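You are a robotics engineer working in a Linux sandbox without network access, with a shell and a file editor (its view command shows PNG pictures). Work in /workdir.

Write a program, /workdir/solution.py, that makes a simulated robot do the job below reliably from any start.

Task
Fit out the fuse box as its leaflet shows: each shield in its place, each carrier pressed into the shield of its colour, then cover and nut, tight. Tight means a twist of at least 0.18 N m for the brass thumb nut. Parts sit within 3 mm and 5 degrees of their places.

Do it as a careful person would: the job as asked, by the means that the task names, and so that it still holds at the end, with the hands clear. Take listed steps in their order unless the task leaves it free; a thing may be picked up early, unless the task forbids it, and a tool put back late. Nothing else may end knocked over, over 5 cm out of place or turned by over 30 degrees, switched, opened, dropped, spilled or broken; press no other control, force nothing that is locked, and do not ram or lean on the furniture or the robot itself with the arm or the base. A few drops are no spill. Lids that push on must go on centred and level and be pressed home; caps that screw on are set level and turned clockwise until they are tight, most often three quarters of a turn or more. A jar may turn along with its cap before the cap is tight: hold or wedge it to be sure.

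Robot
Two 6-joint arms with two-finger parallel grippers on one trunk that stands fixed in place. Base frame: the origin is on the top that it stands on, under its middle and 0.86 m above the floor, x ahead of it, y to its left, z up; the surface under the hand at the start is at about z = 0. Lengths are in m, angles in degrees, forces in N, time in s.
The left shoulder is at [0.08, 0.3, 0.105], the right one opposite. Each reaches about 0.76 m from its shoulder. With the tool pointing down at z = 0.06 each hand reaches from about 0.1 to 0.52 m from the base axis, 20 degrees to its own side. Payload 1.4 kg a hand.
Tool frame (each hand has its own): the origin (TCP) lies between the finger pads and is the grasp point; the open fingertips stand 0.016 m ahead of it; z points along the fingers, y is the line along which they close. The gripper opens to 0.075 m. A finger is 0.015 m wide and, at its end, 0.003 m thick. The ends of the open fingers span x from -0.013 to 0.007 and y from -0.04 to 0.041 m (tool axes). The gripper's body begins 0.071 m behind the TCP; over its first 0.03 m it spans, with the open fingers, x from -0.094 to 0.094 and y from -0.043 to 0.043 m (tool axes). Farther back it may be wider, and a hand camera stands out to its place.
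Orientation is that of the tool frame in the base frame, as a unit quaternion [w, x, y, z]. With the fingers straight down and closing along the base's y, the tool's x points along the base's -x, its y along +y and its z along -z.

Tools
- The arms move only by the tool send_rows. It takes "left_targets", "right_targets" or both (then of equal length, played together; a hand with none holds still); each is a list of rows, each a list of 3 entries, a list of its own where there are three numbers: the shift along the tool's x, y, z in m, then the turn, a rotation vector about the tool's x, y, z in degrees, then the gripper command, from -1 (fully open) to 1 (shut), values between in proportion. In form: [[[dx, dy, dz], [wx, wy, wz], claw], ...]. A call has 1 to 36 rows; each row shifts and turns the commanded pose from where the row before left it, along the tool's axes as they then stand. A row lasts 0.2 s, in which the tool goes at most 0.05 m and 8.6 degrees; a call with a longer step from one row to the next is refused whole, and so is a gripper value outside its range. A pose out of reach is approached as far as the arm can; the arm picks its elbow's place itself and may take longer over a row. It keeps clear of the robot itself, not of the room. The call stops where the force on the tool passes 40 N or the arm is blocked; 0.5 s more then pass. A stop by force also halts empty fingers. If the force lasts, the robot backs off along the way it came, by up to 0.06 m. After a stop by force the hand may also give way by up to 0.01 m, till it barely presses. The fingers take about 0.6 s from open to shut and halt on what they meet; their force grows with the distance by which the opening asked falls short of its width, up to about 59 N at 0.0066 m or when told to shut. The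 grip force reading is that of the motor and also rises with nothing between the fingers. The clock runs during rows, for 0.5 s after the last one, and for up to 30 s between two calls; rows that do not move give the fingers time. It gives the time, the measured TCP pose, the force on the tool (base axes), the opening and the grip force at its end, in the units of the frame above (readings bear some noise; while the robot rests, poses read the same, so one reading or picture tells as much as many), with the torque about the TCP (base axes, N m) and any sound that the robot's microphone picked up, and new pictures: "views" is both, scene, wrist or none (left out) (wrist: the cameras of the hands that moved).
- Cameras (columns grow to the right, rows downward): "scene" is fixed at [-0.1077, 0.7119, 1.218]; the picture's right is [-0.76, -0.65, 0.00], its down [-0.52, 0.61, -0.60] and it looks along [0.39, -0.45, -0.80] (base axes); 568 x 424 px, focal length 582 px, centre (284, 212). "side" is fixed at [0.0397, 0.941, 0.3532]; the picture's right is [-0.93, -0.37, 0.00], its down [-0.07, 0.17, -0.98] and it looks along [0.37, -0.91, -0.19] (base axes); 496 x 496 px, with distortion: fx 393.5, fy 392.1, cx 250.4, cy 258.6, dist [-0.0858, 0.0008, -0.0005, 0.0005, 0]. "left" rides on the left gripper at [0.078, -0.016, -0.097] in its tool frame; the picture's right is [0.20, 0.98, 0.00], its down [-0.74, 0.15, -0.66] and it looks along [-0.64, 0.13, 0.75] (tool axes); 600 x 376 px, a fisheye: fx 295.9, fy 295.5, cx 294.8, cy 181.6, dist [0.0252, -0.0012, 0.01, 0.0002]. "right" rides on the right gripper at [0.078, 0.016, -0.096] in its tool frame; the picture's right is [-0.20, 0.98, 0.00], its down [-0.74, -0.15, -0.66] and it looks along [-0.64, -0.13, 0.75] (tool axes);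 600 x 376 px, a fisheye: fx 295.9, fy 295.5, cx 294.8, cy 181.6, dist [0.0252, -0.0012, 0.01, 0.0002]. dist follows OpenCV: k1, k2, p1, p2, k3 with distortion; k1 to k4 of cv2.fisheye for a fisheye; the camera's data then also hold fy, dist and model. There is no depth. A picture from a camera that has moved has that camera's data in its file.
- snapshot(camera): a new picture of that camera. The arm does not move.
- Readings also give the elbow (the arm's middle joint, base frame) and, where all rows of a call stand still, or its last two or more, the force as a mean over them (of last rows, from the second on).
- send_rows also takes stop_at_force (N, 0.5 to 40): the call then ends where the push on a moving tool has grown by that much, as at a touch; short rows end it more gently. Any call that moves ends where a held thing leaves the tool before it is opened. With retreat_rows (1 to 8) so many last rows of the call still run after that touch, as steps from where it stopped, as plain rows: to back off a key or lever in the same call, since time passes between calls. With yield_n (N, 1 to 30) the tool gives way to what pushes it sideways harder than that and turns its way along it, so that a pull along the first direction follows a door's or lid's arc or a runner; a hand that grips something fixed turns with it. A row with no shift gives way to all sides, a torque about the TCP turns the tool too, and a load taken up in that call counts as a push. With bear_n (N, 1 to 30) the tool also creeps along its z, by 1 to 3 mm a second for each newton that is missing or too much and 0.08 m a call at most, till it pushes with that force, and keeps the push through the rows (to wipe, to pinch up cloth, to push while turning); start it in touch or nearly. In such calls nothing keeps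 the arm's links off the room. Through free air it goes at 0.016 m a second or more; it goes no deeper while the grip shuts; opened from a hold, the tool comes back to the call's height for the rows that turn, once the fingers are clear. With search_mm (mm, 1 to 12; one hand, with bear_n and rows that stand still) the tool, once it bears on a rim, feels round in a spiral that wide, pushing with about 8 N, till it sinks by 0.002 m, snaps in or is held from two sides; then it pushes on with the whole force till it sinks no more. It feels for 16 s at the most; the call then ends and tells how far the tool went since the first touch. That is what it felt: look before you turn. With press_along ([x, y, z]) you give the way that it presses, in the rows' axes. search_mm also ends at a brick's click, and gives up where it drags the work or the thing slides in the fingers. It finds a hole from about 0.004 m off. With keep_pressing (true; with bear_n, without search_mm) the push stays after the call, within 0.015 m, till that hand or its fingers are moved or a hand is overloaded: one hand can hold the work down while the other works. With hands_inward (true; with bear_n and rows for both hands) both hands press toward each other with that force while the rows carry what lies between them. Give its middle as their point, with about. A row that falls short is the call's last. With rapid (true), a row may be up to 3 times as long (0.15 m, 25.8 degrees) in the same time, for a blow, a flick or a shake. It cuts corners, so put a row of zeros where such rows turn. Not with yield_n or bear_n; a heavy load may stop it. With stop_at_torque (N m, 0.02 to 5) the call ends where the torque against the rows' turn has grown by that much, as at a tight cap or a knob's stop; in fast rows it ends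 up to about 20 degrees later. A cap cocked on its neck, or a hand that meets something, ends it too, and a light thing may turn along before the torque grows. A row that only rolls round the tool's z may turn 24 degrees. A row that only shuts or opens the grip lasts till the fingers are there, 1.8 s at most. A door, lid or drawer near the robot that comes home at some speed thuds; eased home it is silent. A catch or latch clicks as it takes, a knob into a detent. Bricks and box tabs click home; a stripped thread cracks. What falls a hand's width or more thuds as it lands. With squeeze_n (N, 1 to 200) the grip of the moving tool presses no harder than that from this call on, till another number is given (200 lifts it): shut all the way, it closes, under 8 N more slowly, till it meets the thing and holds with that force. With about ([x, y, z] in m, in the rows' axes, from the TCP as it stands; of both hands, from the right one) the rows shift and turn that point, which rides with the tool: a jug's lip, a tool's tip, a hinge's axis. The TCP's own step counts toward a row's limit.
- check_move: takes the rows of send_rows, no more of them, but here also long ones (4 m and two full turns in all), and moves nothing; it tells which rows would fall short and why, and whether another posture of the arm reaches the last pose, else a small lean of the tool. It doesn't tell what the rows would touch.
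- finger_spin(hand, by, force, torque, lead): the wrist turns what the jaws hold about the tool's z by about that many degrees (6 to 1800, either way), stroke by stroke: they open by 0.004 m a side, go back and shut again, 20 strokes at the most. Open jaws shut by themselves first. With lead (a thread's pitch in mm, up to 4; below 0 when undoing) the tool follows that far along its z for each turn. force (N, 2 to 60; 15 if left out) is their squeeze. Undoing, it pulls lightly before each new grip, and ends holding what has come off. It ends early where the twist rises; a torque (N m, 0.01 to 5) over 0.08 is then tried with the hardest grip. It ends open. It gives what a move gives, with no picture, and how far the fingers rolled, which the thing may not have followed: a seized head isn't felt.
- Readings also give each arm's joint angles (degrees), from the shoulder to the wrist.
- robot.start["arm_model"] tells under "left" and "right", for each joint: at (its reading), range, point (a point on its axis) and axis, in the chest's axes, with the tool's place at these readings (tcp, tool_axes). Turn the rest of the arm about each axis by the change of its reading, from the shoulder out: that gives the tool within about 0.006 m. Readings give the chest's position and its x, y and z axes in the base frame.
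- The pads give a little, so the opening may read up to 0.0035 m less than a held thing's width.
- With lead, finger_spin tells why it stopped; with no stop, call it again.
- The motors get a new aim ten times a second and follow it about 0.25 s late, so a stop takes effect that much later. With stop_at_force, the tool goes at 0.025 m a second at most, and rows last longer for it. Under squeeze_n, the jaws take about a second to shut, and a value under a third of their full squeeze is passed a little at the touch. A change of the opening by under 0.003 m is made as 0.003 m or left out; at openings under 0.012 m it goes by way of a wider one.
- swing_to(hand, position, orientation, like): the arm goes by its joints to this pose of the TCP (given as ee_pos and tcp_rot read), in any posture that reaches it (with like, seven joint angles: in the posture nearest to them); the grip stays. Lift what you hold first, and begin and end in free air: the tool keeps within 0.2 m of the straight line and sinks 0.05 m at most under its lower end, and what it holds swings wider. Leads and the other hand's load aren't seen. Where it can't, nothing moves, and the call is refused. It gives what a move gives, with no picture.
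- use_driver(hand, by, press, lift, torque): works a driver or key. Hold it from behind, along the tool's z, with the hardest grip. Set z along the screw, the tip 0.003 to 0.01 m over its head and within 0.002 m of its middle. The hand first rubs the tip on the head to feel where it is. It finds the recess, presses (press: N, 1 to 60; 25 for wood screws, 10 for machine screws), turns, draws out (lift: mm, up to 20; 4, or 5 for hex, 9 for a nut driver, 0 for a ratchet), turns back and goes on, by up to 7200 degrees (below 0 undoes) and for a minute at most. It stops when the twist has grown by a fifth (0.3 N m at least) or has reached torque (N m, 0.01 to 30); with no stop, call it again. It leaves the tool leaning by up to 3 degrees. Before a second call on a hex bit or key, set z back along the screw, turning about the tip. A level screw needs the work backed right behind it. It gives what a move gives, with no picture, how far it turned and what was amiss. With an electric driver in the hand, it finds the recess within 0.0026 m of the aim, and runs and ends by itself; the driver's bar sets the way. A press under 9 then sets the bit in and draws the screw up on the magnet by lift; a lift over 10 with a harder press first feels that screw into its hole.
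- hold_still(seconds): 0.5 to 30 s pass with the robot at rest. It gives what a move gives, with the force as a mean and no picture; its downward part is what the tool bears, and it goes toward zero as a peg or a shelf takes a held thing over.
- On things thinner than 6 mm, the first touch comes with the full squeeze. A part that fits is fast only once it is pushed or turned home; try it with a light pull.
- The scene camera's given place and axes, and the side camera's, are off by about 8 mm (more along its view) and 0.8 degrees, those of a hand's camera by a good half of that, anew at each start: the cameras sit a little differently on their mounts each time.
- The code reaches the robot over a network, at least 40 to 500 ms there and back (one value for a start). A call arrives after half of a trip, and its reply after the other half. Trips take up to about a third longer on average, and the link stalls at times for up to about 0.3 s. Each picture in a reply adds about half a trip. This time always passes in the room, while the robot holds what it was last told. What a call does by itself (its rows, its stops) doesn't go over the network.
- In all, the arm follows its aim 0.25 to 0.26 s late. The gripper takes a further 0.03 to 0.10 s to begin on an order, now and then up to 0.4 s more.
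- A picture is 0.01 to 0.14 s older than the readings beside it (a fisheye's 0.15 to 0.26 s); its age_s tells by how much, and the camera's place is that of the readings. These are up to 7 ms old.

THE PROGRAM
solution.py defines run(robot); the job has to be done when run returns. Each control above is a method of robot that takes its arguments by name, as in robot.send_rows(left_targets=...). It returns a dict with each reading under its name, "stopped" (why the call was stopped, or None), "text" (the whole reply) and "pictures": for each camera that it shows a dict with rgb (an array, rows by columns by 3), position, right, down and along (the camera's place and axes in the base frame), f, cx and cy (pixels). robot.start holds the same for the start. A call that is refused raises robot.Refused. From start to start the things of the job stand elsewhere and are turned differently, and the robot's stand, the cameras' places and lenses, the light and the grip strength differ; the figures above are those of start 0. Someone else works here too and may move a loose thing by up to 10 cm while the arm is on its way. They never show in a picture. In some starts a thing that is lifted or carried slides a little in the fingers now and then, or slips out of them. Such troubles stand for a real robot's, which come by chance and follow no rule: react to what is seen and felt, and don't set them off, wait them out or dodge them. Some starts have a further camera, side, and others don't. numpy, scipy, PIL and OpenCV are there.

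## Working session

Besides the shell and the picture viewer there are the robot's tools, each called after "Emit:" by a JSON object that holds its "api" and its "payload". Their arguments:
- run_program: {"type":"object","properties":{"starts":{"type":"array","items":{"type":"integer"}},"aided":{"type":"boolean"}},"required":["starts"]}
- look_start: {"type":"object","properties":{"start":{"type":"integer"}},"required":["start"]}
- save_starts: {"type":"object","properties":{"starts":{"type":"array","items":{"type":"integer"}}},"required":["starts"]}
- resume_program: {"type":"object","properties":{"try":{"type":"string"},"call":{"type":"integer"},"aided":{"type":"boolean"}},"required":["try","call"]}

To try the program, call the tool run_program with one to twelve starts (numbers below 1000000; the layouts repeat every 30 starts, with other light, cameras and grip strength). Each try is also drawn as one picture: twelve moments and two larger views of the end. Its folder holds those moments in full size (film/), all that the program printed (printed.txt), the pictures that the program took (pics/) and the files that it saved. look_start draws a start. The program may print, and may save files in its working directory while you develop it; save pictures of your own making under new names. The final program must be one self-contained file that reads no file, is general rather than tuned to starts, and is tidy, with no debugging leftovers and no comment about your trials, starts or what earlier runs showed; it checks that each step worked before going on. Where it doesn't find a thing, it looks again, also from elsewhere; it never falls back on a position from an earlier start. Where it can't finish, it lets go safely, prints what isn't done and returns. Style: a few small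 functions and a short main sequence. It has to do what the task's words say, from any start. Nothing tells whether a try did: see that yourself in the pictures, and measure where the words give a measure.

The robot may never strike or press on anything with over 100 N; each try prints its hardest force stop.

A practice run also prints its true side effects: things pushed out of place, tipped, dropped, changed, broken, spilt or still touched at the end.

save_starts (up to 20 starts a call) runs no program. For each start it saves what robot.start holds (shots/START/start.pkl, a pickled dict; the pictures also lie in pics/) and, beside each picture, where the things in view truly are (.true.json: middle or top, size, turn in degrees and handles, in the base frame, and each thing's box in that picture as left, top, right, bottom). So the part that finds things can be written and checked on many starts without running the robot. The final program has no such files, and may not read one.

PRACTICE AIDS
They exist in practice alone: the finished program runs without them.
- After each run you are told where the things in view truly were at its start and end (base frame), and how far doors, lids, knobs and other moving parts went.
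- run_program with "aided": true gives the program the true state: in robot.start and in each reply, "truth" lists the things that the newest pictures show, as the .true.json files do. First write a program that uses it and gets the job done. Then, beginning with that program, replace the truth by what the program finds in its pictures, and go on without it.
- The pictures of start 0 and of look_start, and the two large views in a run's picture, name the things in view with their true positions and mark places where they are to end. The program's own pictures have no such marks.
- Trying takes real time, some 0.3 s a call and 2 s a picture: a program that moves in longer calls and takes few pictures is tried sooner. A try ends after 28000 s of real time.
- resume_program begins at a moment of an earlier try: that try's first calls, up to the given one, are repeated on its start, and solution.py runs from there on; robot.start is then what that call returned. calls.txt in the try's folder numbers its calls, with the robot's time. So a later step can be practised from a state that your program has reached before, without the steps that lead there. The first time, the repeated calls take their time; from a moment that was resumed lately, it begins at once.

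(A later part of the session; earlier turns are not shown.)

```bash
cd /workdir; ls dev dev/src runs | head -100
```

```text
dev:
D.pkl
D2.pkl
G.pkl
__pycache__
a.py
base0.py
base1.py
build.sh
cal_005_start10.pkl
cal_005_start4.pkl
cam.py
common.py
e1.py
e2.py
fit.py
geo.py
geo2.py
harness.py
kin.py
mont.py
replay.py
sheet.py
sheet0.png
sheet1.png
sheet2.png
sheet3.png
sheet4.png
sol.py
src
t.png
t1.py
t10.py
t11.py
t12.py
t13.py
t14.py
t15.py
t16.py
t2.png
t2.py
t20.py
t21.py
t22.py
t23.py
t24.py
t25.py
t3.py
t4.py
t5.py
t6.py
t7.py
t8.py
t9.py
t_005_start3.png
t_carrier.png
t_shield.png
x1.py
x10.py
x11.py
x2.py
x3.py
x4.py
x5.py
x6.py
x7.py
x8.py
x9.py

dev/src:
a_poses.py
b_shapes.py
c_view.py
d_arm.py
e_survey.py
f_steps.py
g_job.py

runs:
003_start0
004_start0
004_start11
004_start3
005_start10
005_start3
005_start4
006_start0
006_start3
006_start7
007_start0
008_start0
009_start0
010_start0
011_start0
012_start0
013_start0
014_start0
015_start0
016_start0
017_start0
```

```bash
cd /workdir/dev; cat src/a_poses.py src/b_shapes.py src/c_view.py
```

```text
"""Fits out the fuse box: six shields, six carriers, the cover and the thumb nut.

Lengths are in mm, angles in degrees, and poses are 4 x 4 matrices. Parts are measured by fitting
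their edges to the hand cameras' pictures. The left hand cannot reach the carrier tray, so the right
hand stands each carrier loosely in the last way, and the left hand takes it on from there.
"""
from collections import namedtuple

import cv2
import numpy as np
from numpy.linalg import inv, norm
from scipy.optimize import least_squares
from scipy.spatial.transform import Rotation

# The leaflet: each way's colour and its distance from the stud, left to right, label in front.
WAYS = [("red", -92), ("yellow", -60), ("white", -28), ("blue", 28), ("red", 60), ("white", 92)]
DECK = 36       # height of the base's deck
TRAY = 4        # height of a tray's floor
TIP = 16        # fingertips ahead of the tool's origin
OPEN = 75       # widest opening of the fingers
SEATED = -9     # height over the deck of a carrier's blade tips when it is home
TIGHT = 0.35    # twist in N m that the nut gets
CLEAR = 100     # height at which things pass over the stud


class Amiss(Exception):
    """A step that went wrong and is worth another try; lost is a thing to look for first."""

    def __init__(self, message, lost=None):
        super().__init__(message)
        self.lost = lost


class Stuck(Exception):
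    """A step that cannot be done."""


# ---------------------------------------------------------------- poses

def shift(x=0, y=0, z=0):
    pose = np.eye(4)
    pose[:3, 3] = x, y, z
    return pose


def turn(x=0, y=0, z=0):
    pose = np.eye(4)
    pose[:3, :3] = cv2.Rodrigues(np.radians([x, y, z]))[0]
    return pose


def twist(step):
    return shift(*step[:3]) @ turn(*step[3:])


def between(start, end):
    """The shift and turn that lead from one pose to another, in the axes of the first."""
    step = inv(start) @ end
    return np.r_[step[:3, 3], Rotation.from_matrix(step[:3, :3]).as_rotvec(degrees=True)]


def apply(pose, points):
    return points @ pose[:3, :3].T + pose[:3, 3]


def heading(pose):
    return np.degrees(np.arctan2(pose[1, 0], pose[0, 0]))


def slant(pose):
    return np.degrees(np.arccos(min(1, pose[2, 2])))


def flat(x, y, z, yaw):
    return shift(x, y, z) @ turn(z=yaw)


def level(pose):
    return flat(*pose[:3, 3], heading(pose))


def apart(a, b):
    return norm(a[:2, 3] - b[:2, 3])


def pointing_down(yaw=0, tilt=0):
    """The tool's orientation; a tilt above zero lowers the camera's side."""
    return turn(z=yaw) @ turn(y=180 - tilt)


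# ---------------------------------------------------------------- what the things look like

class Shape:
    """Points on a thing's edges, boxes that may hide them, and a sketch of its top."""

    def __init__(self, size=None, floor=0, sketch=None, mix=(1, 1, 1), cell=1.4, yaws=(0,)):
        self.size, self.floor = size, floor
        self.sketch, self.mix, self.cell, self.yaws = sketch, mix, cell, yaws
        self.edges = np.zeros((0, 12))
        self.boxes = np.zeros((0, 2, 3))

    def point(self, at, along, across, sign=0, weight=1, radius=0):
        """Sign 1: brighter on the side that across points to; -1: darker; 0: either."""
        row = [*at, *along / norm(along), *across / norm(across), sign, weight, radius]
        self.edges = np.vstack([self.edges, row])

    def line(self, a, b, across, count, **style):
        for at in np.linspace(a, b, count + 2)[1:-1]:
            self.point(at, np.subtract(b, a), np.array(across), **style)

    def rect(self, x, y, z, dx, dy, counts, up=0, **style):
        for k in (-1, 1):
            self.line((x - dx, y + k * dy, z), (x + dx, y + k * dy, z), (0, k, up), counts[0], **style)
            self.line((x + k * dx, y - dy, z), (x + k * dx, y + dy, z), (k, 0, up), counts[1], **style)

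    def ring(self, y, z, size, count, **style):
        for angle in np.arange(count) * 2 * np.pi / count:
            out = np.array([np.cos(angle), np.sin(angle), 0])
            self.point(size * out + (0, y, z), np.cross((0, 0, 1), out), out, **style)

    def solid(self, x, y, bottom, top, dx, dy):
        self.boxes = np.vstack([self.boxes, [[[x - dx, y - dy, bottom], [x + dx, y + dy, top]]]])

    def block(self, bottom, counts, **style):
        dx, dy, top = self.size
        self.solid(0, 0, bottom, top, dx, dy)
        self.rect(0, 0, bottom, dx, dy, counts, -1, **style)
        self.rect(0, 0, top, dx, dy, counts, 1, **style)
        for i, j in ((-1, -1), (-1, 1), (1, -1), (1, 1)):
            self.line((i * dx, j * dy, bottom), (i * dx, j * dy, top), (i, j, 0), counts[2], **style)

    def corners(self):
        dx, dy, top = self.size
        return np.array([(x, y, z) for x in (-dx, dx) for y in (-dy, dy) for z in (0, top)])


def within(x, y, dx, dy):
    return (abs(x) < dx) & (abs(y) < dy)


def base_shape():
    """The origin is on the deck at the stud; x runs along the ways and the label lies at -y."""
    base = Shape((131, 78, 0), DECK, cell=3, yaws=range(-130, -49, 5), sketch=lambda x, y: (
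        within(x, y + 50, 114, 15) + 0.5 * ~within(x, y + 14.5, 127, 58), within(x, y + 14.5, 138, 68)))
    base.solid(0, -14.5, -22, 0, 120.9, 50.6)
    base.rect(0, -14.5, 0, 120.8, 50.5, (40, 20), weight=0.5)
    base.rect(0, -50, 0.2, 114, 15.1, (50, 10), sign=-1)
    for k in (-1, 1):
        base.solid(0, k * 25, 0, 4, 110, 0.8)
        for rib in (12, 44, 76, 108):
            base.solid(k * rib, 0, 0, 4, 1, 24)
        for _, x in WAYS:
            base.rect(x, k * 12, 0.1, 1.6, 4.55, (1, 3), sign=1)
            base.rect(x, k * 12, 0.1, 3.7, 4.55, (2, 3), sign=-1, weight=0.6)
    base.solid(0, 0, 0, 41, 7, 7)
    base.solid(0, 0, 0, 52, 3, 3)
    base.ring(0, 52, 3, 12, weight=2)
    return base


def shield_shape():
    shield = Shape((13, 23, 12), TRAY, yaws=range(-180, 0, 10), sketch=lambda x, y: (
        ~within(x, abs(y) - 12, 2.2, 5.5), within(x, y, 10.5, 20.5)))
    shield.block(0, (6, 10, 2))
    for k in (-1, 1):
        shield.rect(0, k * 12, 12, 2.15, 5.45, (2, 4), sign=1)
    return shield


def carrier_shape():
    carrier = Shape((12, 22, 47), TRAY + 1, yaws=range(-180, 0, 10), sketch=lambda x, y: (
        np.hypot(x, abs(y) - 13.5) > 2.8, within(x, abs(y) - 13.5, 9.5, 6.5)))
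    carrier.block(20.6, (8, 12, 6), radius=2.3)
    for k in (-1, 1):
        carrier.ring(k * 13.5, 47, 2.7, 10)
    return carrier


def cover_shape():
    cover = Shape((114.5, 29.3, 44.5), 0, mix=(0, 0, 3), cell=3, yaws=range(-180, 0, 6), sketch=lambda x, y: (
        within(x, y, 114.5, 29.5) & (np.hypot(x, y) > 4), within(x, y, 126, 41)))
    cover.block(0, (40, 12, 8))
    cover.ring(0, 44.5, 4.3, 16, sign=1, weight=2)
    return cover


def nut_shape():
    nut = Shape((12.8, 12.8, 14), TRAY, mix=(1, 0, -3), sketch=lambda x, y: (
        np.hypot(x, y) < 13, (np.hypot(x, y) < 19) & (np.hypot(x, y) > 5)))
    nut.solid(0, 0, 0, 14, 11, 11)
    nut.ring(0, 14, 12.15, 28)
    nut.ring(0, 14, 3.2, 10, sign=1, weight=0.5)
    return nut


def fingers_shape(opening):
    fingers = Shape()
    for k in (-1, 1):
        y = k * (opening / 2 + 0.4)
        fingers.line((6.9, y + k * 2.8, 14), (6.9, y + k * 6.3, -6), (0, k, 0), 12, sign=1)
        fingers.line((6.9, y + k * 8.2, -14), (6.9, y + k * 19.1, -40), (0, k, 0), 12, sign=1, weight=0.5)
        fingers.line((-6.8, y, 14), (-35.5, y, -25), (-1, 0, 0), 14, sign=1)
        fingers.line((6.9, y + k * 0.7, 15), (6.9, y + k * 1.7, 15), (0, 0, 1), 2, sign=1, weight=2)
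        fingers.line((6.9, y, 15), (-6.8, y, 15), (0, 0, 1), 3, sign=1)
    return fingers


FINGER = np.array([(7, 0, 16), (7, 3, 16), (-7, 0, 16), (-7, 3, 16), (7, 7, -6), (7, 20, -40),
                   (6, 25, -60), (7, 0, -60), (-51, 0, -45), (-60, 0, -60)])
BASE, SHIELD, CARRIER, COVER, NUT = base_shape(), shield_shape(), carrier_shape(), cover_shape(), nut_shape()
NAMES = {BASE: "base", SHIELD: "shield", CARRIER: "carrier", COVER: "cover", NUT: "nut"}


# ---------------------------------------------------------------- measuring in a picture

GAMMA = 2
Fit = namedtuple("Fit", "pose score count firmness")


def contrast(change, sign):
    """How strong an edge is, from the change of the three colours across it."""
    return np.where(sign == 0, np.sqrt((change ** 2).mean(-1)), np.maximum(0, sign * change.mean(-1)))


def sample(picture, spots, method=cv2.INTER_LINEAR, border=cv2.BORDER_REPLICATE):
    return cv2.remap(picture, spots.astype(np.float32), None, method, borderMode=border)


def behind(boxes, points, eye, skin):
    """Which points lie behind one of the boxes, each shrunk by skin, as seen from the eye."""
    ray = (eye - points)[:, None] + 1e-9
    a = (boxes[:, 0] + skin - points[:, None]) / ray
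    b = (boxes[:, 1] - skin - points[:, None]) / ray
    enter, leave = np.minimum(a, b).max(-1), np.maximum(a, b).min(-1)
    return ((leave > enter) & (leave > 0) & (enter < 1)).any(1)


class View:
    """A fisheye picture and the pose of its camera."""

    def __init__(self, picture, pose):
        self.light = cv2.GaussianBlur(np.float32(picture["rgb"] / 255) ** GAMMA, (0, 0), 0.6)
        self.rgb = 255 * self.light ** (1 / GAMMA)
        self.focal = np.array([picture["f"], picture["fy"]])
        self.centre = np.array([picture["cx"], picture["cy"]])
        self.lens = picture["dist"]
        self.pose = pose
        self.free = np.zeros(self.rgb.shape[:2], np.uint8)
        self.free[4:-4, 4:-4] = 1
        self.blockers = []

    def project(self, pose, points):
        local = apply(inv(self.pose) @ pose, points)
        off_axis = np.hypot(local[..., 0], local[..., 1]) + 1e-9
        angle = np.minimum(np.arctan2(off_axis, local[..., 2]), 1.4)
        radius = angle * np.polyval([*self.lens[::-1], 1], angle ** 2)
        return local[..., :2] * (radius / off_axis)[..., None] * self.focal + self.centre

    def mask_fingers(self):
        for pose, points in self.fingers:
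            hull = cv2.convexHull(self.project(pose, points).astype(np.int32))
            cv2.fillConvexPoly(self.free, hull, 0)
            cv2.polylines(self.free, [hull], True, 0, 7)

    def in_sight(self, pose, points):
        seen = sample(self.free, self.project(pose, points)[None], cv2.INTER_NEAREST)[0] > 0
        for shape, place in self.blockers:
            local = inv(place)
            seen &= ~behind(shape.boxes, apply(local @ pose, points), (local @ self.pose)[:3, 3], -1.2)
        return seen

    def outline(self, shape, pose):
        """The edge points in sight: their rows, pixels, normals and the pixels' change with the pose."""
        eye = (inv(pose) @ self.pose)[:3, 3]
        points = shape.edges[:, :3]
        edges = shape.edges[self.in_sight(pose, points) & ~behind(shape.boxes, points, eye, 0.4)]
        points = edges[:, :3]
        pixels = self.project(pose, points)
        slope = np.stack([self.project(pose, points + 0.01 * axis) - pixels for axis in np.eye(3)], 1) / 0.01
        normals = np.einsum("nk,nkj->nj", edges[:, 3:6], slope) @ [[0, -1], [1, 0]]
        normals /= norm(normals, axis=1)[:, None] + 1e-9
        push = np.einsum("nkj,nj->nk", slope, normals)
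        across = (push * edges[:, 6:9]).sum(1)
        side = np.where(across < 0, -1, 1)[:, None]
        normals, push = normals * side, push * side
        rounding = edges[:, 11] * np.maximum(0, np.sqrt(2) * abs(across) - norm(push, axis=1))
        change = np.hstack([push, np.radians(np.cross(points, push))])
        crisp = (edges[:, 11] == 0) | (rounding > 0)        # a rounded edge shows only as a silhouette
        return edges[crisp], (pixels - normals * rounding[:, None])[crisp], normals[crisp], change[crisp]

    def nearest_edges(self, pixels, normals, signs, reach):
        """How far along each normal the likeliest edge lies, and its contrast."""
        steps = np.arange(-reach - 1, reach + 1.01, 0.5)
        light = sample(self.light, pixels[:, None] + steps[:, None] * normals[:, None], cv2.INTER_CUBIC)
        colours = light * 255 / GAMMA * (abs(light.mean(1, keepdims=True)) + 0.002) ** (1 / GAMMA - 1)
        strength = contrast(colours[:, 2:] - colours[:, :-2], signs[:, None])
        before, here, after, steps = strength[:, :-2], strength[:, 1:-1], strength[:, 2:], steps[2:-2]
        merit = here * ((here >= before) & (here > after)) * np.exp(-0.85 * (steps / reach) ** 2)
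        best = np.arange(len(pixels)), merit.argmax(1)
        bend = np.minimum(before[best] - 2 * here[best] + after[best], -1e-6)
        nudge = np.clip(0.25 * (before[best] - after[best]) / bend, -0.25, 0.25)
        return steps[best[1]] + nudge, here[best] * (merit[best] > 0)

    def sweep(self, shape, pose, span, yaws):
        """The best of the poses that shift the shape by up to span pixels and turn it by one of the yaws."""
        smooth = cv2.GaussianBlur(self.rgb, (0, 0), 0.8)
        slopes = np.dstack([cv2.Sobel(smooth, -1, 1, 0), cv2.Sobel(smooth, -1, 0, 1)]) * self.free[..., None] / 8
        steps = np.arange(-span, span + 0.1, 1.5)
        moves = np.stack(np.meshgrid(steps, steps), -1).reshape(-1, 2)
        best, best_merit = pose, 0
        for turned in (pose @ turn(z=yaw) for yaw in yaws):
            edges, pixels, normals, _ = (part[::len(part) // 160 + 1] for part in self.outline(shape, turned))
            if len(edges) < 12:
                continue
            found = sample(slopes.astype(np.float32), pixels[:, None] + moves, cv2.INTER_NEAREST)
            nx, ny = normals.astype(np.float32).T[..., None, None]
            across, along = found[..., :3] * nx + found[..., 3:] * ny, found[..., :3] * ny - found[..., 3:] * nx
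            strength = np.maximum(0, contrast(across, edges[:, 9:10]) - np.sqrt((along ** 2).mean(-1)))
            merit = edges[:, 10] @ (strength / (strength + 8)) / edges[:, 10].sum()
            if merit.max() > best_merit:
                middle = edges[:, :3].mean(0)
                sideways = turned[:3, :3].T @ self.pose[:3, :2]
                slope = self.project(turned, middle + sideways.T) - self.project(turned, middle)
                best = turned @ shift(*sideways @ np.linalg.solve(slope.T, moves[merit.argmax()]))
                best_merit = merit.max()
        return best

    def fit(self, shape, guess, doubt, span=0, yaws=(0,)):
        """Fits the shape's edges; doubt tells how far the pose may lie from the guess on its six axes."""
        pose = self.sweep(shape, guess, span, yaws) if span else guess
        prior = np.diag(1 / np.square(doubt))
        for reach in (5, 4, 3, 3, 2, 2, 2):
            edges, pixels, normals, change = self.outline(shape, pose)
            if len(edges) < 12:
                return Fit(guess, 0, 0, None)
            gaps, strength = self.nearest_edges(pixels, normals, edges[:, 9], reach)
            trust = weights = edges[:, 10] * strength ** 2 / (strength ** 2 + 36)
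            back = between(pose, guess)
            for _ in range(4):
                firmness = change.T @ (change * weights[:, None])
                step = np.linalg.solve(firmness + prior, change.T @ (weights * gaps) + prior @ back)
                weights = trust / (1 + ((gaps - change @ step) / (0.35 * reach)) ** 2) ** 2
            pose = pose @ twist(step)
        return Fit(pose, weights.sum() / edges[:, 10].sum(), len(edges), firmness)

    def candidates(self, shape, floor):
        """Poses on that floor where the picture, seen as from above, is like the shape's sketch."""
        steps = np.arange(-200, 200, shape.cell)
        x, y = np.meshgrid(*(self.pose[:2, 3] + 160 * self.pose[:2, 2])[:, None] + steps)
        pixels = self.project(np.eye(4), np.dstack([x, y, np.full_like(x, floor + shape.size[2])]))
        seen = np.float32(sample(self.free, pixels, cv2.INTER_NEAREST))
        grey = sample(self.rgb @ np.float32(shape.mix) / 3, pixels) * seen
        half = int((norm(shape.size[:2]) + 8) / shape.cell)
        grid = np.dstack(np.meshgrid(*[shape.cell * np.arange(-half, half + 1)] * 2, [0]))
        likeness = []
        for yaw in shape.yaws:
            sketch, area = np.float32(shape.sketch(*apply(turn(z=-yaw), grid)[..., :2].transpose(2, 0, 1)))
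            sketch = cv2.GaussianBlur(sketch, (0, 0), 0.7) * area
            pairs = (seen, area), (grey, area), (grey ** 2, area), (seen, sketch), (seen, sketch ** 2), (grey, sketch)
            count, total, squares, drawn, drawn_squares, product = (
                cv2.filter2D(a, -1, b, borderType=cv2.BORDER_CONSTANT) for a, b in pairs)
            count = np.maximum(count, 1)
            spread = (squares - total ** 2 / count + 9 * count) * (drawn_squares - drawn ** 2 / count)
            match = (product - total * drawn / count) / np.sqrt(np.maximum(spread, 1))
            likeness.append((abs(match) if shape is CARRIER else match) * np.minimum(1, count / area.sum() + 0.2))
        best, yaws = np.max(likeness, 0), np.array(shape.yaws)[np.argmax(likeness, 0)]
        peaks = np.argwhere((best == cv2.dilate(best, np.ones((15, 15)))) & (best > 0.5))
        peaks = sorted(map(tuple, peaks), key=lambda peak: -best[peak])[:12 if shape in (SHIELD, CARRIER) else 4]
        return [flat(x[peak], y[peak], floor, yaws[peak]) for peak in peaks]

    def colour(self, shape, pose):
        """The colour of a shield or carrier, from its top or, as that may glare, from the side that shows."""
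        dx, dy, top = shape.size
        eye = (inv(pose) @ self.pose)[:3, 3]
        spread = np.linspace(-0.7, 0.7, 9)
        faces = [[(x * dx, y * dy, top) for x in (-0.6, 0.6) for y in spread],
                 [(np.sign(eye[0]) * dx, y * dy, top - 5) for y in spread] if abs(eye[0]) > abs(eye[1]) else
                 [(x * dx, np.sign(eye[1]) * dy, top - 5) for x in spread]]
        for points, palest in zip(map(np.array, faces), (0.62, 0.42)):
            colours = sample(self.rgb, self.project(pose, points)[None])[0][self.in_sight(pose, points)]
            red, green, blue = np.median(colours, 0) if len(colours) else (1, 1, 1)
            if min(red, green, blue) < palest * max(red, green, blue):
                return "blue" if blue > red else "red" if green - blue < 0.35 * (red - blue) else "yellow"
        return "white"
```

```bash
cd /workdir/dev; cat src/d_arm.py src/e_survey.py
```

```text
# ---------------------------------------------------------------- the arms

def camera_pose(picture):
    axes = np.transpose([picture["right"], picture["down"], picture["along"]])
    return shift(*1000 * np.array(picture["position"])) @ turn(*Rotation.from_matrix(axes).as_rotvec(degrees=True))


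class Arm:
    """One arm. Its methods take and give true poses, which the calibration relates to the read ones."""

    def __init__(self, robot, side):
        self.robot, self.side = robot, side
        model, chest = robot.start["arm_model"][side], np.array(robot.start["chest position"])
        joints = [k for k, (low, high) in enumerate(model["range"]) if low < high]
        self.zero, self.limits, self.axes, points = (np.array(model[key])[joints]
                                                     for key in ("at", "range", "axis", "point"))
        self.limits += (1.5, -1.5)
        self.limits[2, 0] = 20
        self.axes /= norm(self.axes, axis=1)[:, None]
        self.points = 1000 * (points + chest)
        axes = Rotation.from_matrix(np.transpose(model["tool_axes"])).as_rotvec(degrees=True)
        self.zero_pose = shift(*1000 * (model["tcp"] + chest)) @ turn(*axes)
        self.error = np.zeros(11)       # six joint offsets, sag of shoulder and elbow, turn of the camera
        self.angles = self.zero
        self.note(robot.start)
        self.command, self.opening = self.read, OPEN
        self.mount = inv(self.read) @ camera_pose(robot.start["pictures"][side])
        self.goal = self.pose()
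        self.load = self.grasp = self.source = None     # the thing held, its pose in the tool's frame, where it stood

    def note(self, reply):
        position, (w, x, y, z) = reply[self.side + "_ee_pos"], reply[self.side + "_tcp_rot"]
        self.read = shift(*1000 * np.array(position)) @ turn(*Rotation.from_quat([x, y, z, w]).as_rotvec(degrees=True))
        self.angles = self.solve(self.read, self.angles)
        self.width = 1000 * reply[self.side + "_grip_width"]
        self.force = np.array(reply[self.side + "_contact_force"])
        return reply

    def chain(self, angles):
        """The tool's pose at these joint angles, and each joint's axis and place."""
        pose, axes, points = np.eye(4), [], []
        for axis, point, angle in zip(self.axes, self.points, angles - self.zero):
            axes.append(pose[:3, :3] @ axis)
            points.append(apply(pose, point))
            pose = pose @ shift(*point) @ turn(*axis * angle) @ shift(*-point)
        return pose @ self.zero_pose, np.array(axes), np.array(points)

    def solve(self, goal, angles):
        """The joint angles for a pose, whatever their limits; nan where it is too far away."""
        for _ in range(30):
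            pose, axes, points = self.chain(angles)
            gap = (between(pose, goal).reshape(2, 3) @ pose[:3, :3].T).ravel()
            if norm(gap) < 0.01:
                return angles
            change = np.hstack([np.radians(np.cross(axes, pose[:3, 3] - points)), axes]).T
            step = np.linalg.solve(change.T @ change + 1e-3 * np.eye(6), change.T @ gap)
            angles = angles + step * min(1, 20 / abs(step).max())
        return np.full(6, np.nan)

    def allows(self, angles):
        return bool(np.all((self.limits[:, 0] < angles) & (angles < self.limits[:, 1])))

    def offsets(self, angles):
        points = self.chain(angles)[2]
        levers = norm(points[3, :2] - points[1:3, :2], axis=1) / 400
        return self.error[:6] + np.r_[0, self.error[6:8] * levers, 0, 0, 0]

    def pose(self, angles=None):
        """The tool's true pose."""
        angles = self.angles if angles is None else angles
        return self.chain(angles + self.offsets(angles))[0]

    def aim(self, goal):
        """The joint readings that put the tool truly at the goal."""
        angles = self.solve(goal, self.zero)
        return angles if np.isnan(angles[0]) else angles - self.offsets(angles - self.error[:6])

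    def reaches(self, *goals):
        return all(self.allows(self.aim(goal)) for goal in goals)

    def plan(self, goals, pace):
        """The commanded pose after each row of a straight path through the goals; None if out of reach."""
        poses, angles = [self.command], self.angles
        for goal in map(self.aim, goals):
            if not self.allows(goal):
                return None
            start = poses[-1]
            step = between(start, self.chain(goal)[0])
            count = int(max(norm(step[:3]) / pace, norm(step[3:]) / 8)) + 1
            for share in np.linspace(0, 1, count + 1)[1:]:
                poses.append(start @ twist(share * step))
                angles = self.solve(poses[-1], angles)
                if not self.allows(angles):
                    return None
            poses.append(poses[-1])
        return poses

    def rows(self, poses):
        steps = [between(a, b) for a, b in zip(poses, poses[1:])]
        rows = [[(step[:3] / 1000).tolist(), step[3:].tolist(), 1 - 2 * self.opening / OPEN] for step in steps]
        return {self.side + "_targets": rows}

    def commands(self, goals):
        return [self.command] + [self.chain(self.aim(goal))[0] for goal in goals]

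    def clears(self, goals):
        """Whether the hand could pass through the goals without meeting the robot itself."""
        return self.reaches(*goals) and "fall short" not in self.robot.check_move(**self.rows(self.commands(goals)))["text"]

    def send(self, poses, **options):
        for first in range(0, len(poses) - 1, 36):
            reply = self.note(self.robot.send_rows(**self.rows(poses[first:first + 37]), **options))
            reply["stopped"] = reply["stopped"] or ("out of reach" if "out of reach" in reply["text"] else None)
            if reply["stopped"]:
                note('STOPPED', self.side, reply["stopped"][:100], self.width, self.force)  # DEV
                break
        self.command = self.read if reply["stopped"] or "bear_n" in options else poses[-1]
        if self.load and self.width < GRIPS[self.load.shape].width - 4:
            lost, self.load = self.load, None
            lost.pose = self.pose() @ self.grasp
            raise Amiss(f"the {lost} is no longer in the {self.side} hand", lost)
        return reply

    def renew_command(self):
        """Rows count from the commanded pose, which is known only roughly after a touch; this sets it anew."""
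        x, y, z, w = Rotation.from_matrix(self.command[:3, :3]).as_quat()
        position = (self.command[:3, 3] / 1000).tolist()
        self.note(self.robot.swing_to(hand=self.side, position=position, orientation=[w, x, y, z]))

    def follow(self, goals, **options):
        """One row to each of the goals."""
        self.goal = goals[-1]
        return self.send(self.commands(goals), **options)

    def steer(self, goal):
        """Goes on to a nearby goal, and makes up for some of what the joints' friction left of the last one."""
        step = 0.6 * between(self.pose(), self.goal) + between(self.goal, goal)
        shares = np.linspace(0, 1, int(norm(step) / 7) + 2)
        self.send([self.command @ twist(share * step) for share in shares])
        self.goal = goal
        note('      gap', (goal - self.pose())[:3, 3])  # DEV

    def slide(self, *offsets, **options):
        """One row to each of the offsets, which count from the commanded pose along the table's axes."""
        return self.send([self.command] + [shift(*offset) @ self.command for offset in offsets], **options)

    def press(self, force, rows=4, **options):
        return self.slide(*np.zeros((rows, 3)), bear_n=force, press_along=(-self.pose()[2, :3]).tolist(), **options)

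    def grip(self, opening, **options):
        self.opening = opening
        return self.send([self.command] * 3, **options)

    def rise(self, height):
        self.slide(*[(0, 0, up) for up in height * np.array([0.12, 0.3, 0.6, 1])])
        self.renew_command()

    def raised(self, pose, lean, height):
        """The pose lifted till all that hangs below is at that height, and leant outward to spare the wrist."""
        points = FINGER[:4] if self.load is None else apply(self.grasp, self.load.shape.corners())
        middle = apply(pose, points).mean(0)
        out = middle - self.points[0]
        axis = np.array([out[1], -out[0], 0]) / norm(out[:2])
        pose = shift(*middle) @ turn(*lean * axis) @ shift(*-middle) @ pose
        return shift(z=max(0, height - apply(pose, points)[:, 2].min())) @ pose

    def travel(self, goal, height=CLEAR, exact=True):
        """Goes up, across at a safe height and down to the goal, or to a leant pose there if not exact."""
        for lean in range(0, 45, 4):
            path = [self.raised(self.pose(), lean, height), self.raised(goal, lean, height)] + [goal] * exact
            poses = self.plan(path, 35)
            if poses is not None:
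                if self.send(poses)["stopped"]:
                    raise Amiss(f"the {self.side} arm was stopped on its way")
                self.goal = path[-1]
                return
        raise Stuck(f"the {self.side} hand finds no way to {np.round(goal[:3, 3])}")

    def camera(self, angles):
        return self.pose(angles) @ shift(z=TIP) @ turn(*self.error[8:]) @ shift(z=-TIP) @ self.mount

    def shot(self):
        return self.send([self.command] * 2, views="wrist")["pictures"][self.side], self.angles

    def look(self, shot=None):
        """A view through the hand's camera, without the gripper's own parts."""
        picture, angles = shot or self.shot()
        view = View(picture, self.camera(angles))
        view.free[-45:] = 0
        view.fingers = [(self.pose(angles), (FINGER + (0, self.width / 2, 0)) * (1, k, 1)) for k in (-1, 1)]
        if self.load is None:
            view.mask_fingers()
        return view

    def find_fingers(self, shots):
        """Corrects the camera's place on the hand from the fingers' outline in the mean of the pictures."""
        view = View({**shots[0][0], "rgb": np.mean([picture["rgb"] for picture, _ in shots], 0)}, self.mount)
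        fingers = fingers_shape(self.width)
        starts = [view.sweep(fingers, shift(*depth * self.mount[:3, 2]), 27, (0,)) for depth in (-10, -5, 0, 5, 10)]
        fits = [view.fit(fingers, start, (8, 8, 8, 0.4, 0.4, 0.4)) for start in starts]
        self.mount = inv(max(fits, key=lambda fit: fit.score).pose) @ self.mount


# ---------------------------------------------------------------- finding the things

# Where each hand first looks from: x, y, z, yaw, tilt.
LOOKOUTS = {
    "left": [(400, 220, 130, 0, 0), (300, 190, 160, 0, 0), (225, 200, 160, -10, 0), (270, 170, 135, -90, 0),
             (300, 30, 125, -90, 10), (290, 20, 130, -20, 0), (280, 280, 135, -80, 0)],
    "right": [(330, -180, 125, 0, 0), (215, -170, 135, 20, 0), (290, -190, 120, 90, 5), (300, -90, 125, 90, 15),
              (260, 50, 130, 85, 22), (260, 20, 130, 45, 15), (250, -190, 130, 10, 0)]}
ARM_DOUBT = np.array([0.7, 1.5, 1.5, 2.5, 2.5, 2.5, 1, 1, 0.3, 0.3, 0.3])
ROUGH = (12, 12, 12, 3, 3, 6)       # how far a thing may lie from its guess, before the calibration
FINE = (5, 5, 1.5, 0.5, 0.5, 5)     # and after it

Sighting = namedtuple("Sighting", "shape colour fit")


class Thing:
    def __init__(self, shape, colour, pose):
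        self.shape, self.colour, self.pose = shape, colour, pose

    def __str__(self):
        return f"{self.colour} {NAMES[self.shape]}".strip()


def measure(view, shape, guess, doubt, span):
    """A sighting of such a thing near the guess, or None."""
    fit = view.fit(shape, guess, doubt, span, (-4, -2, 0, 2, 4))
    fit = view.fit(shape, fit.pose, doubt)
    if fit.score > 0.45 and fit.count > 0.35 * len(shape.edges):
        return Sighting(shape, view.colour(shape, fit.pose) if shape in (SHIELD, CARRIER) else "", fit)
    return None


def sightings(view, kinds):
    """The things of these shapes and floors in a view; of two that claim the same spot, the better fit stays."""
    found = [seen for shape, floor in kinds for guess in view.candidates(shape, floor)
             if (seen := measure(view, shape, guess, ROUGH, 18 if shape in (BASE, COVER) else 4))]
    spots = [view.project(seen.fit.pose, np.array([0, 0, seen.shape.size[2]])) for seen in found]
    return [seen for seen, spot in zip(found, spots) if not any(
        other.fit.score > seen.fit.score and (norm(spot - at) < 12 or seen.shape is other.shape in (BASE, COVER))
        for other, at in zip(found, spots))]


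def gather(records):
    """Groups the sightings by thing; each record is an arm, its joint angles, the view and a sighting."""
    groups = {}
    for arm, angles, view, seen in sorted(records, key=lambda record: -record[3].fit.score):
        relative = inv(view.pose) @ seen.fit.pose
        pose = arm.camera(angles) @ relative
        near = (thing for thing in groups if thing.shape is seen.shape
                and apart(thing.pose, pose) < (70 if seen.shape in (BASE, COVER) else 30))
        thing = next(near, Thing(seen.shape, seen.colour, flat(*pose[:2, 3], seen.shape.floor, heading(pose))))
        groups.setdefault(thing, []).append((arm, tuple(angles), relative, seen))
    for thing, group in groups.items():
        colours = [seen.colour for *_, seen in group]
        thing.colour = max(colours, key=lambda colour: colours.count(colour) * (1 if colour == "white" else 2))
    return groups


def calibrate(arms, groups):
    """Solves for the arms' errors and the things' places, given that all things stand upright."""
    terms = []
    for thing, group in groups.items():
        for arm, angles, relative, seen in group:
            ray = np.r_[inv(relative)[:3, 3], 0, 0, 0]
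            spread = (inv(2 * seen.fit.firmness + 1e-4 * np.eye(6)) + np.outer(ray, ray) * 0.007 ** 2
                      + np.diag([1.2, 1.2, 1.2, 0.3, 0.3, 0.3]) ** 2)
            terms.append((thing, (arm, angles), relative, inv(np.linalg.cholesky(spread))))

    def misfits(unknowns):
        errors = unknowns[:22].reshape(2, 11)
        arms[0].error, arms[1].error = errors
        for thing, (x, y, yaw) in zip(groups, unknowns[22:].reshape(-1, 3)):
            thing.pose = flat(x, y, thing.shape.floor, yaw)
        cameras = {(arm, angles): arm.camera(np.array(angles)) for arm, angles in {term[1] for term in terms}}
        gaps = [weight @ between(thing.pose, cameras[shot] @ relative) for thing, shot, relative, weight in terms]
        return np.r_[np.ravel([gap / (1 + gap @ gap / 8) ** 0.35 for gap in gaps]), (errors / ARM_DOUBT).ravel()]

    places = np.ravel([[*thing.pose[:2, 3], heading(thing.pose)] for thing in groups])
    misfits(least_squares(misfits, np.r_[arms[0].error, arms[1].error, places], ftol=1e-3, max_nfev=15).x)


def is_wanted(thing, others):
    """Whether the leaflet has room for one more such thing, and none of the others stands in its place."""
    count = max(1, [colour for colour, _ in WAYS].count(thing.colour))
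    return sum(str(other) == str(thing) for other in others) < count and not any(
        within(*(inv(other.pose) @ thing.pose)[:2, 3], *other.shape.size[:2]) for other in others)


def survey(arms):
    """Looks the table over with both hands, calibrates them on what they see, and returns the things."""
    shots = []
    for arm in arms:
        for x, y, z, yaw, tilt in LOOKOUTS[arm.side]:
            arm.travel(shift(x, y, z) @ pointing_down(yaw, tilt), exact=False)
            shots.append((arm, arm.shot()))
        arm.find_fingers([shot for taker, shot in shots if taker is arm])
    groups = gather([(arm, shot[1], view, seen) for arm, shot in shots for view in [arm.look(shot)]
                     for seen in sightings(view, [(shape, shape.floor) for shape in NAMES])])
    calibrate(arms, groups)
    groups = gather([(arm, shot[1], view, seen) for arm, shot in shots for view in [arm.look(shot)] for thing in groups
                     if norm(thing.pose[:3, 3] - view.pose[:3, 3]) < 320
                     and (seen := measure(view, thing.shape, thing.pose, ROUGH, 6))])
    evidence = {thing: sum(seen.fit.score - 0.47 for *_, seen in group) for thing, group in groups.items()}
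    things = []
    for thing in sorted(groups, key=evidence.get, reverse=True):
        if evidence[thing] > 0.25 and is_wanted(thing, things):
            things.append(thing)
        else: note('dropped', thing, thing.pose[:3, 3], '%.2f' % evidence[thing])  # DEV
    calibrate(arms, {thing: groups[thing] for thing in things})
    for thing in things: note('found', thing, thing.pose[:3, 3], '%.0f %.2f' % (heading(thing.pose), evidence[thing]))  # DEV
    return things
```

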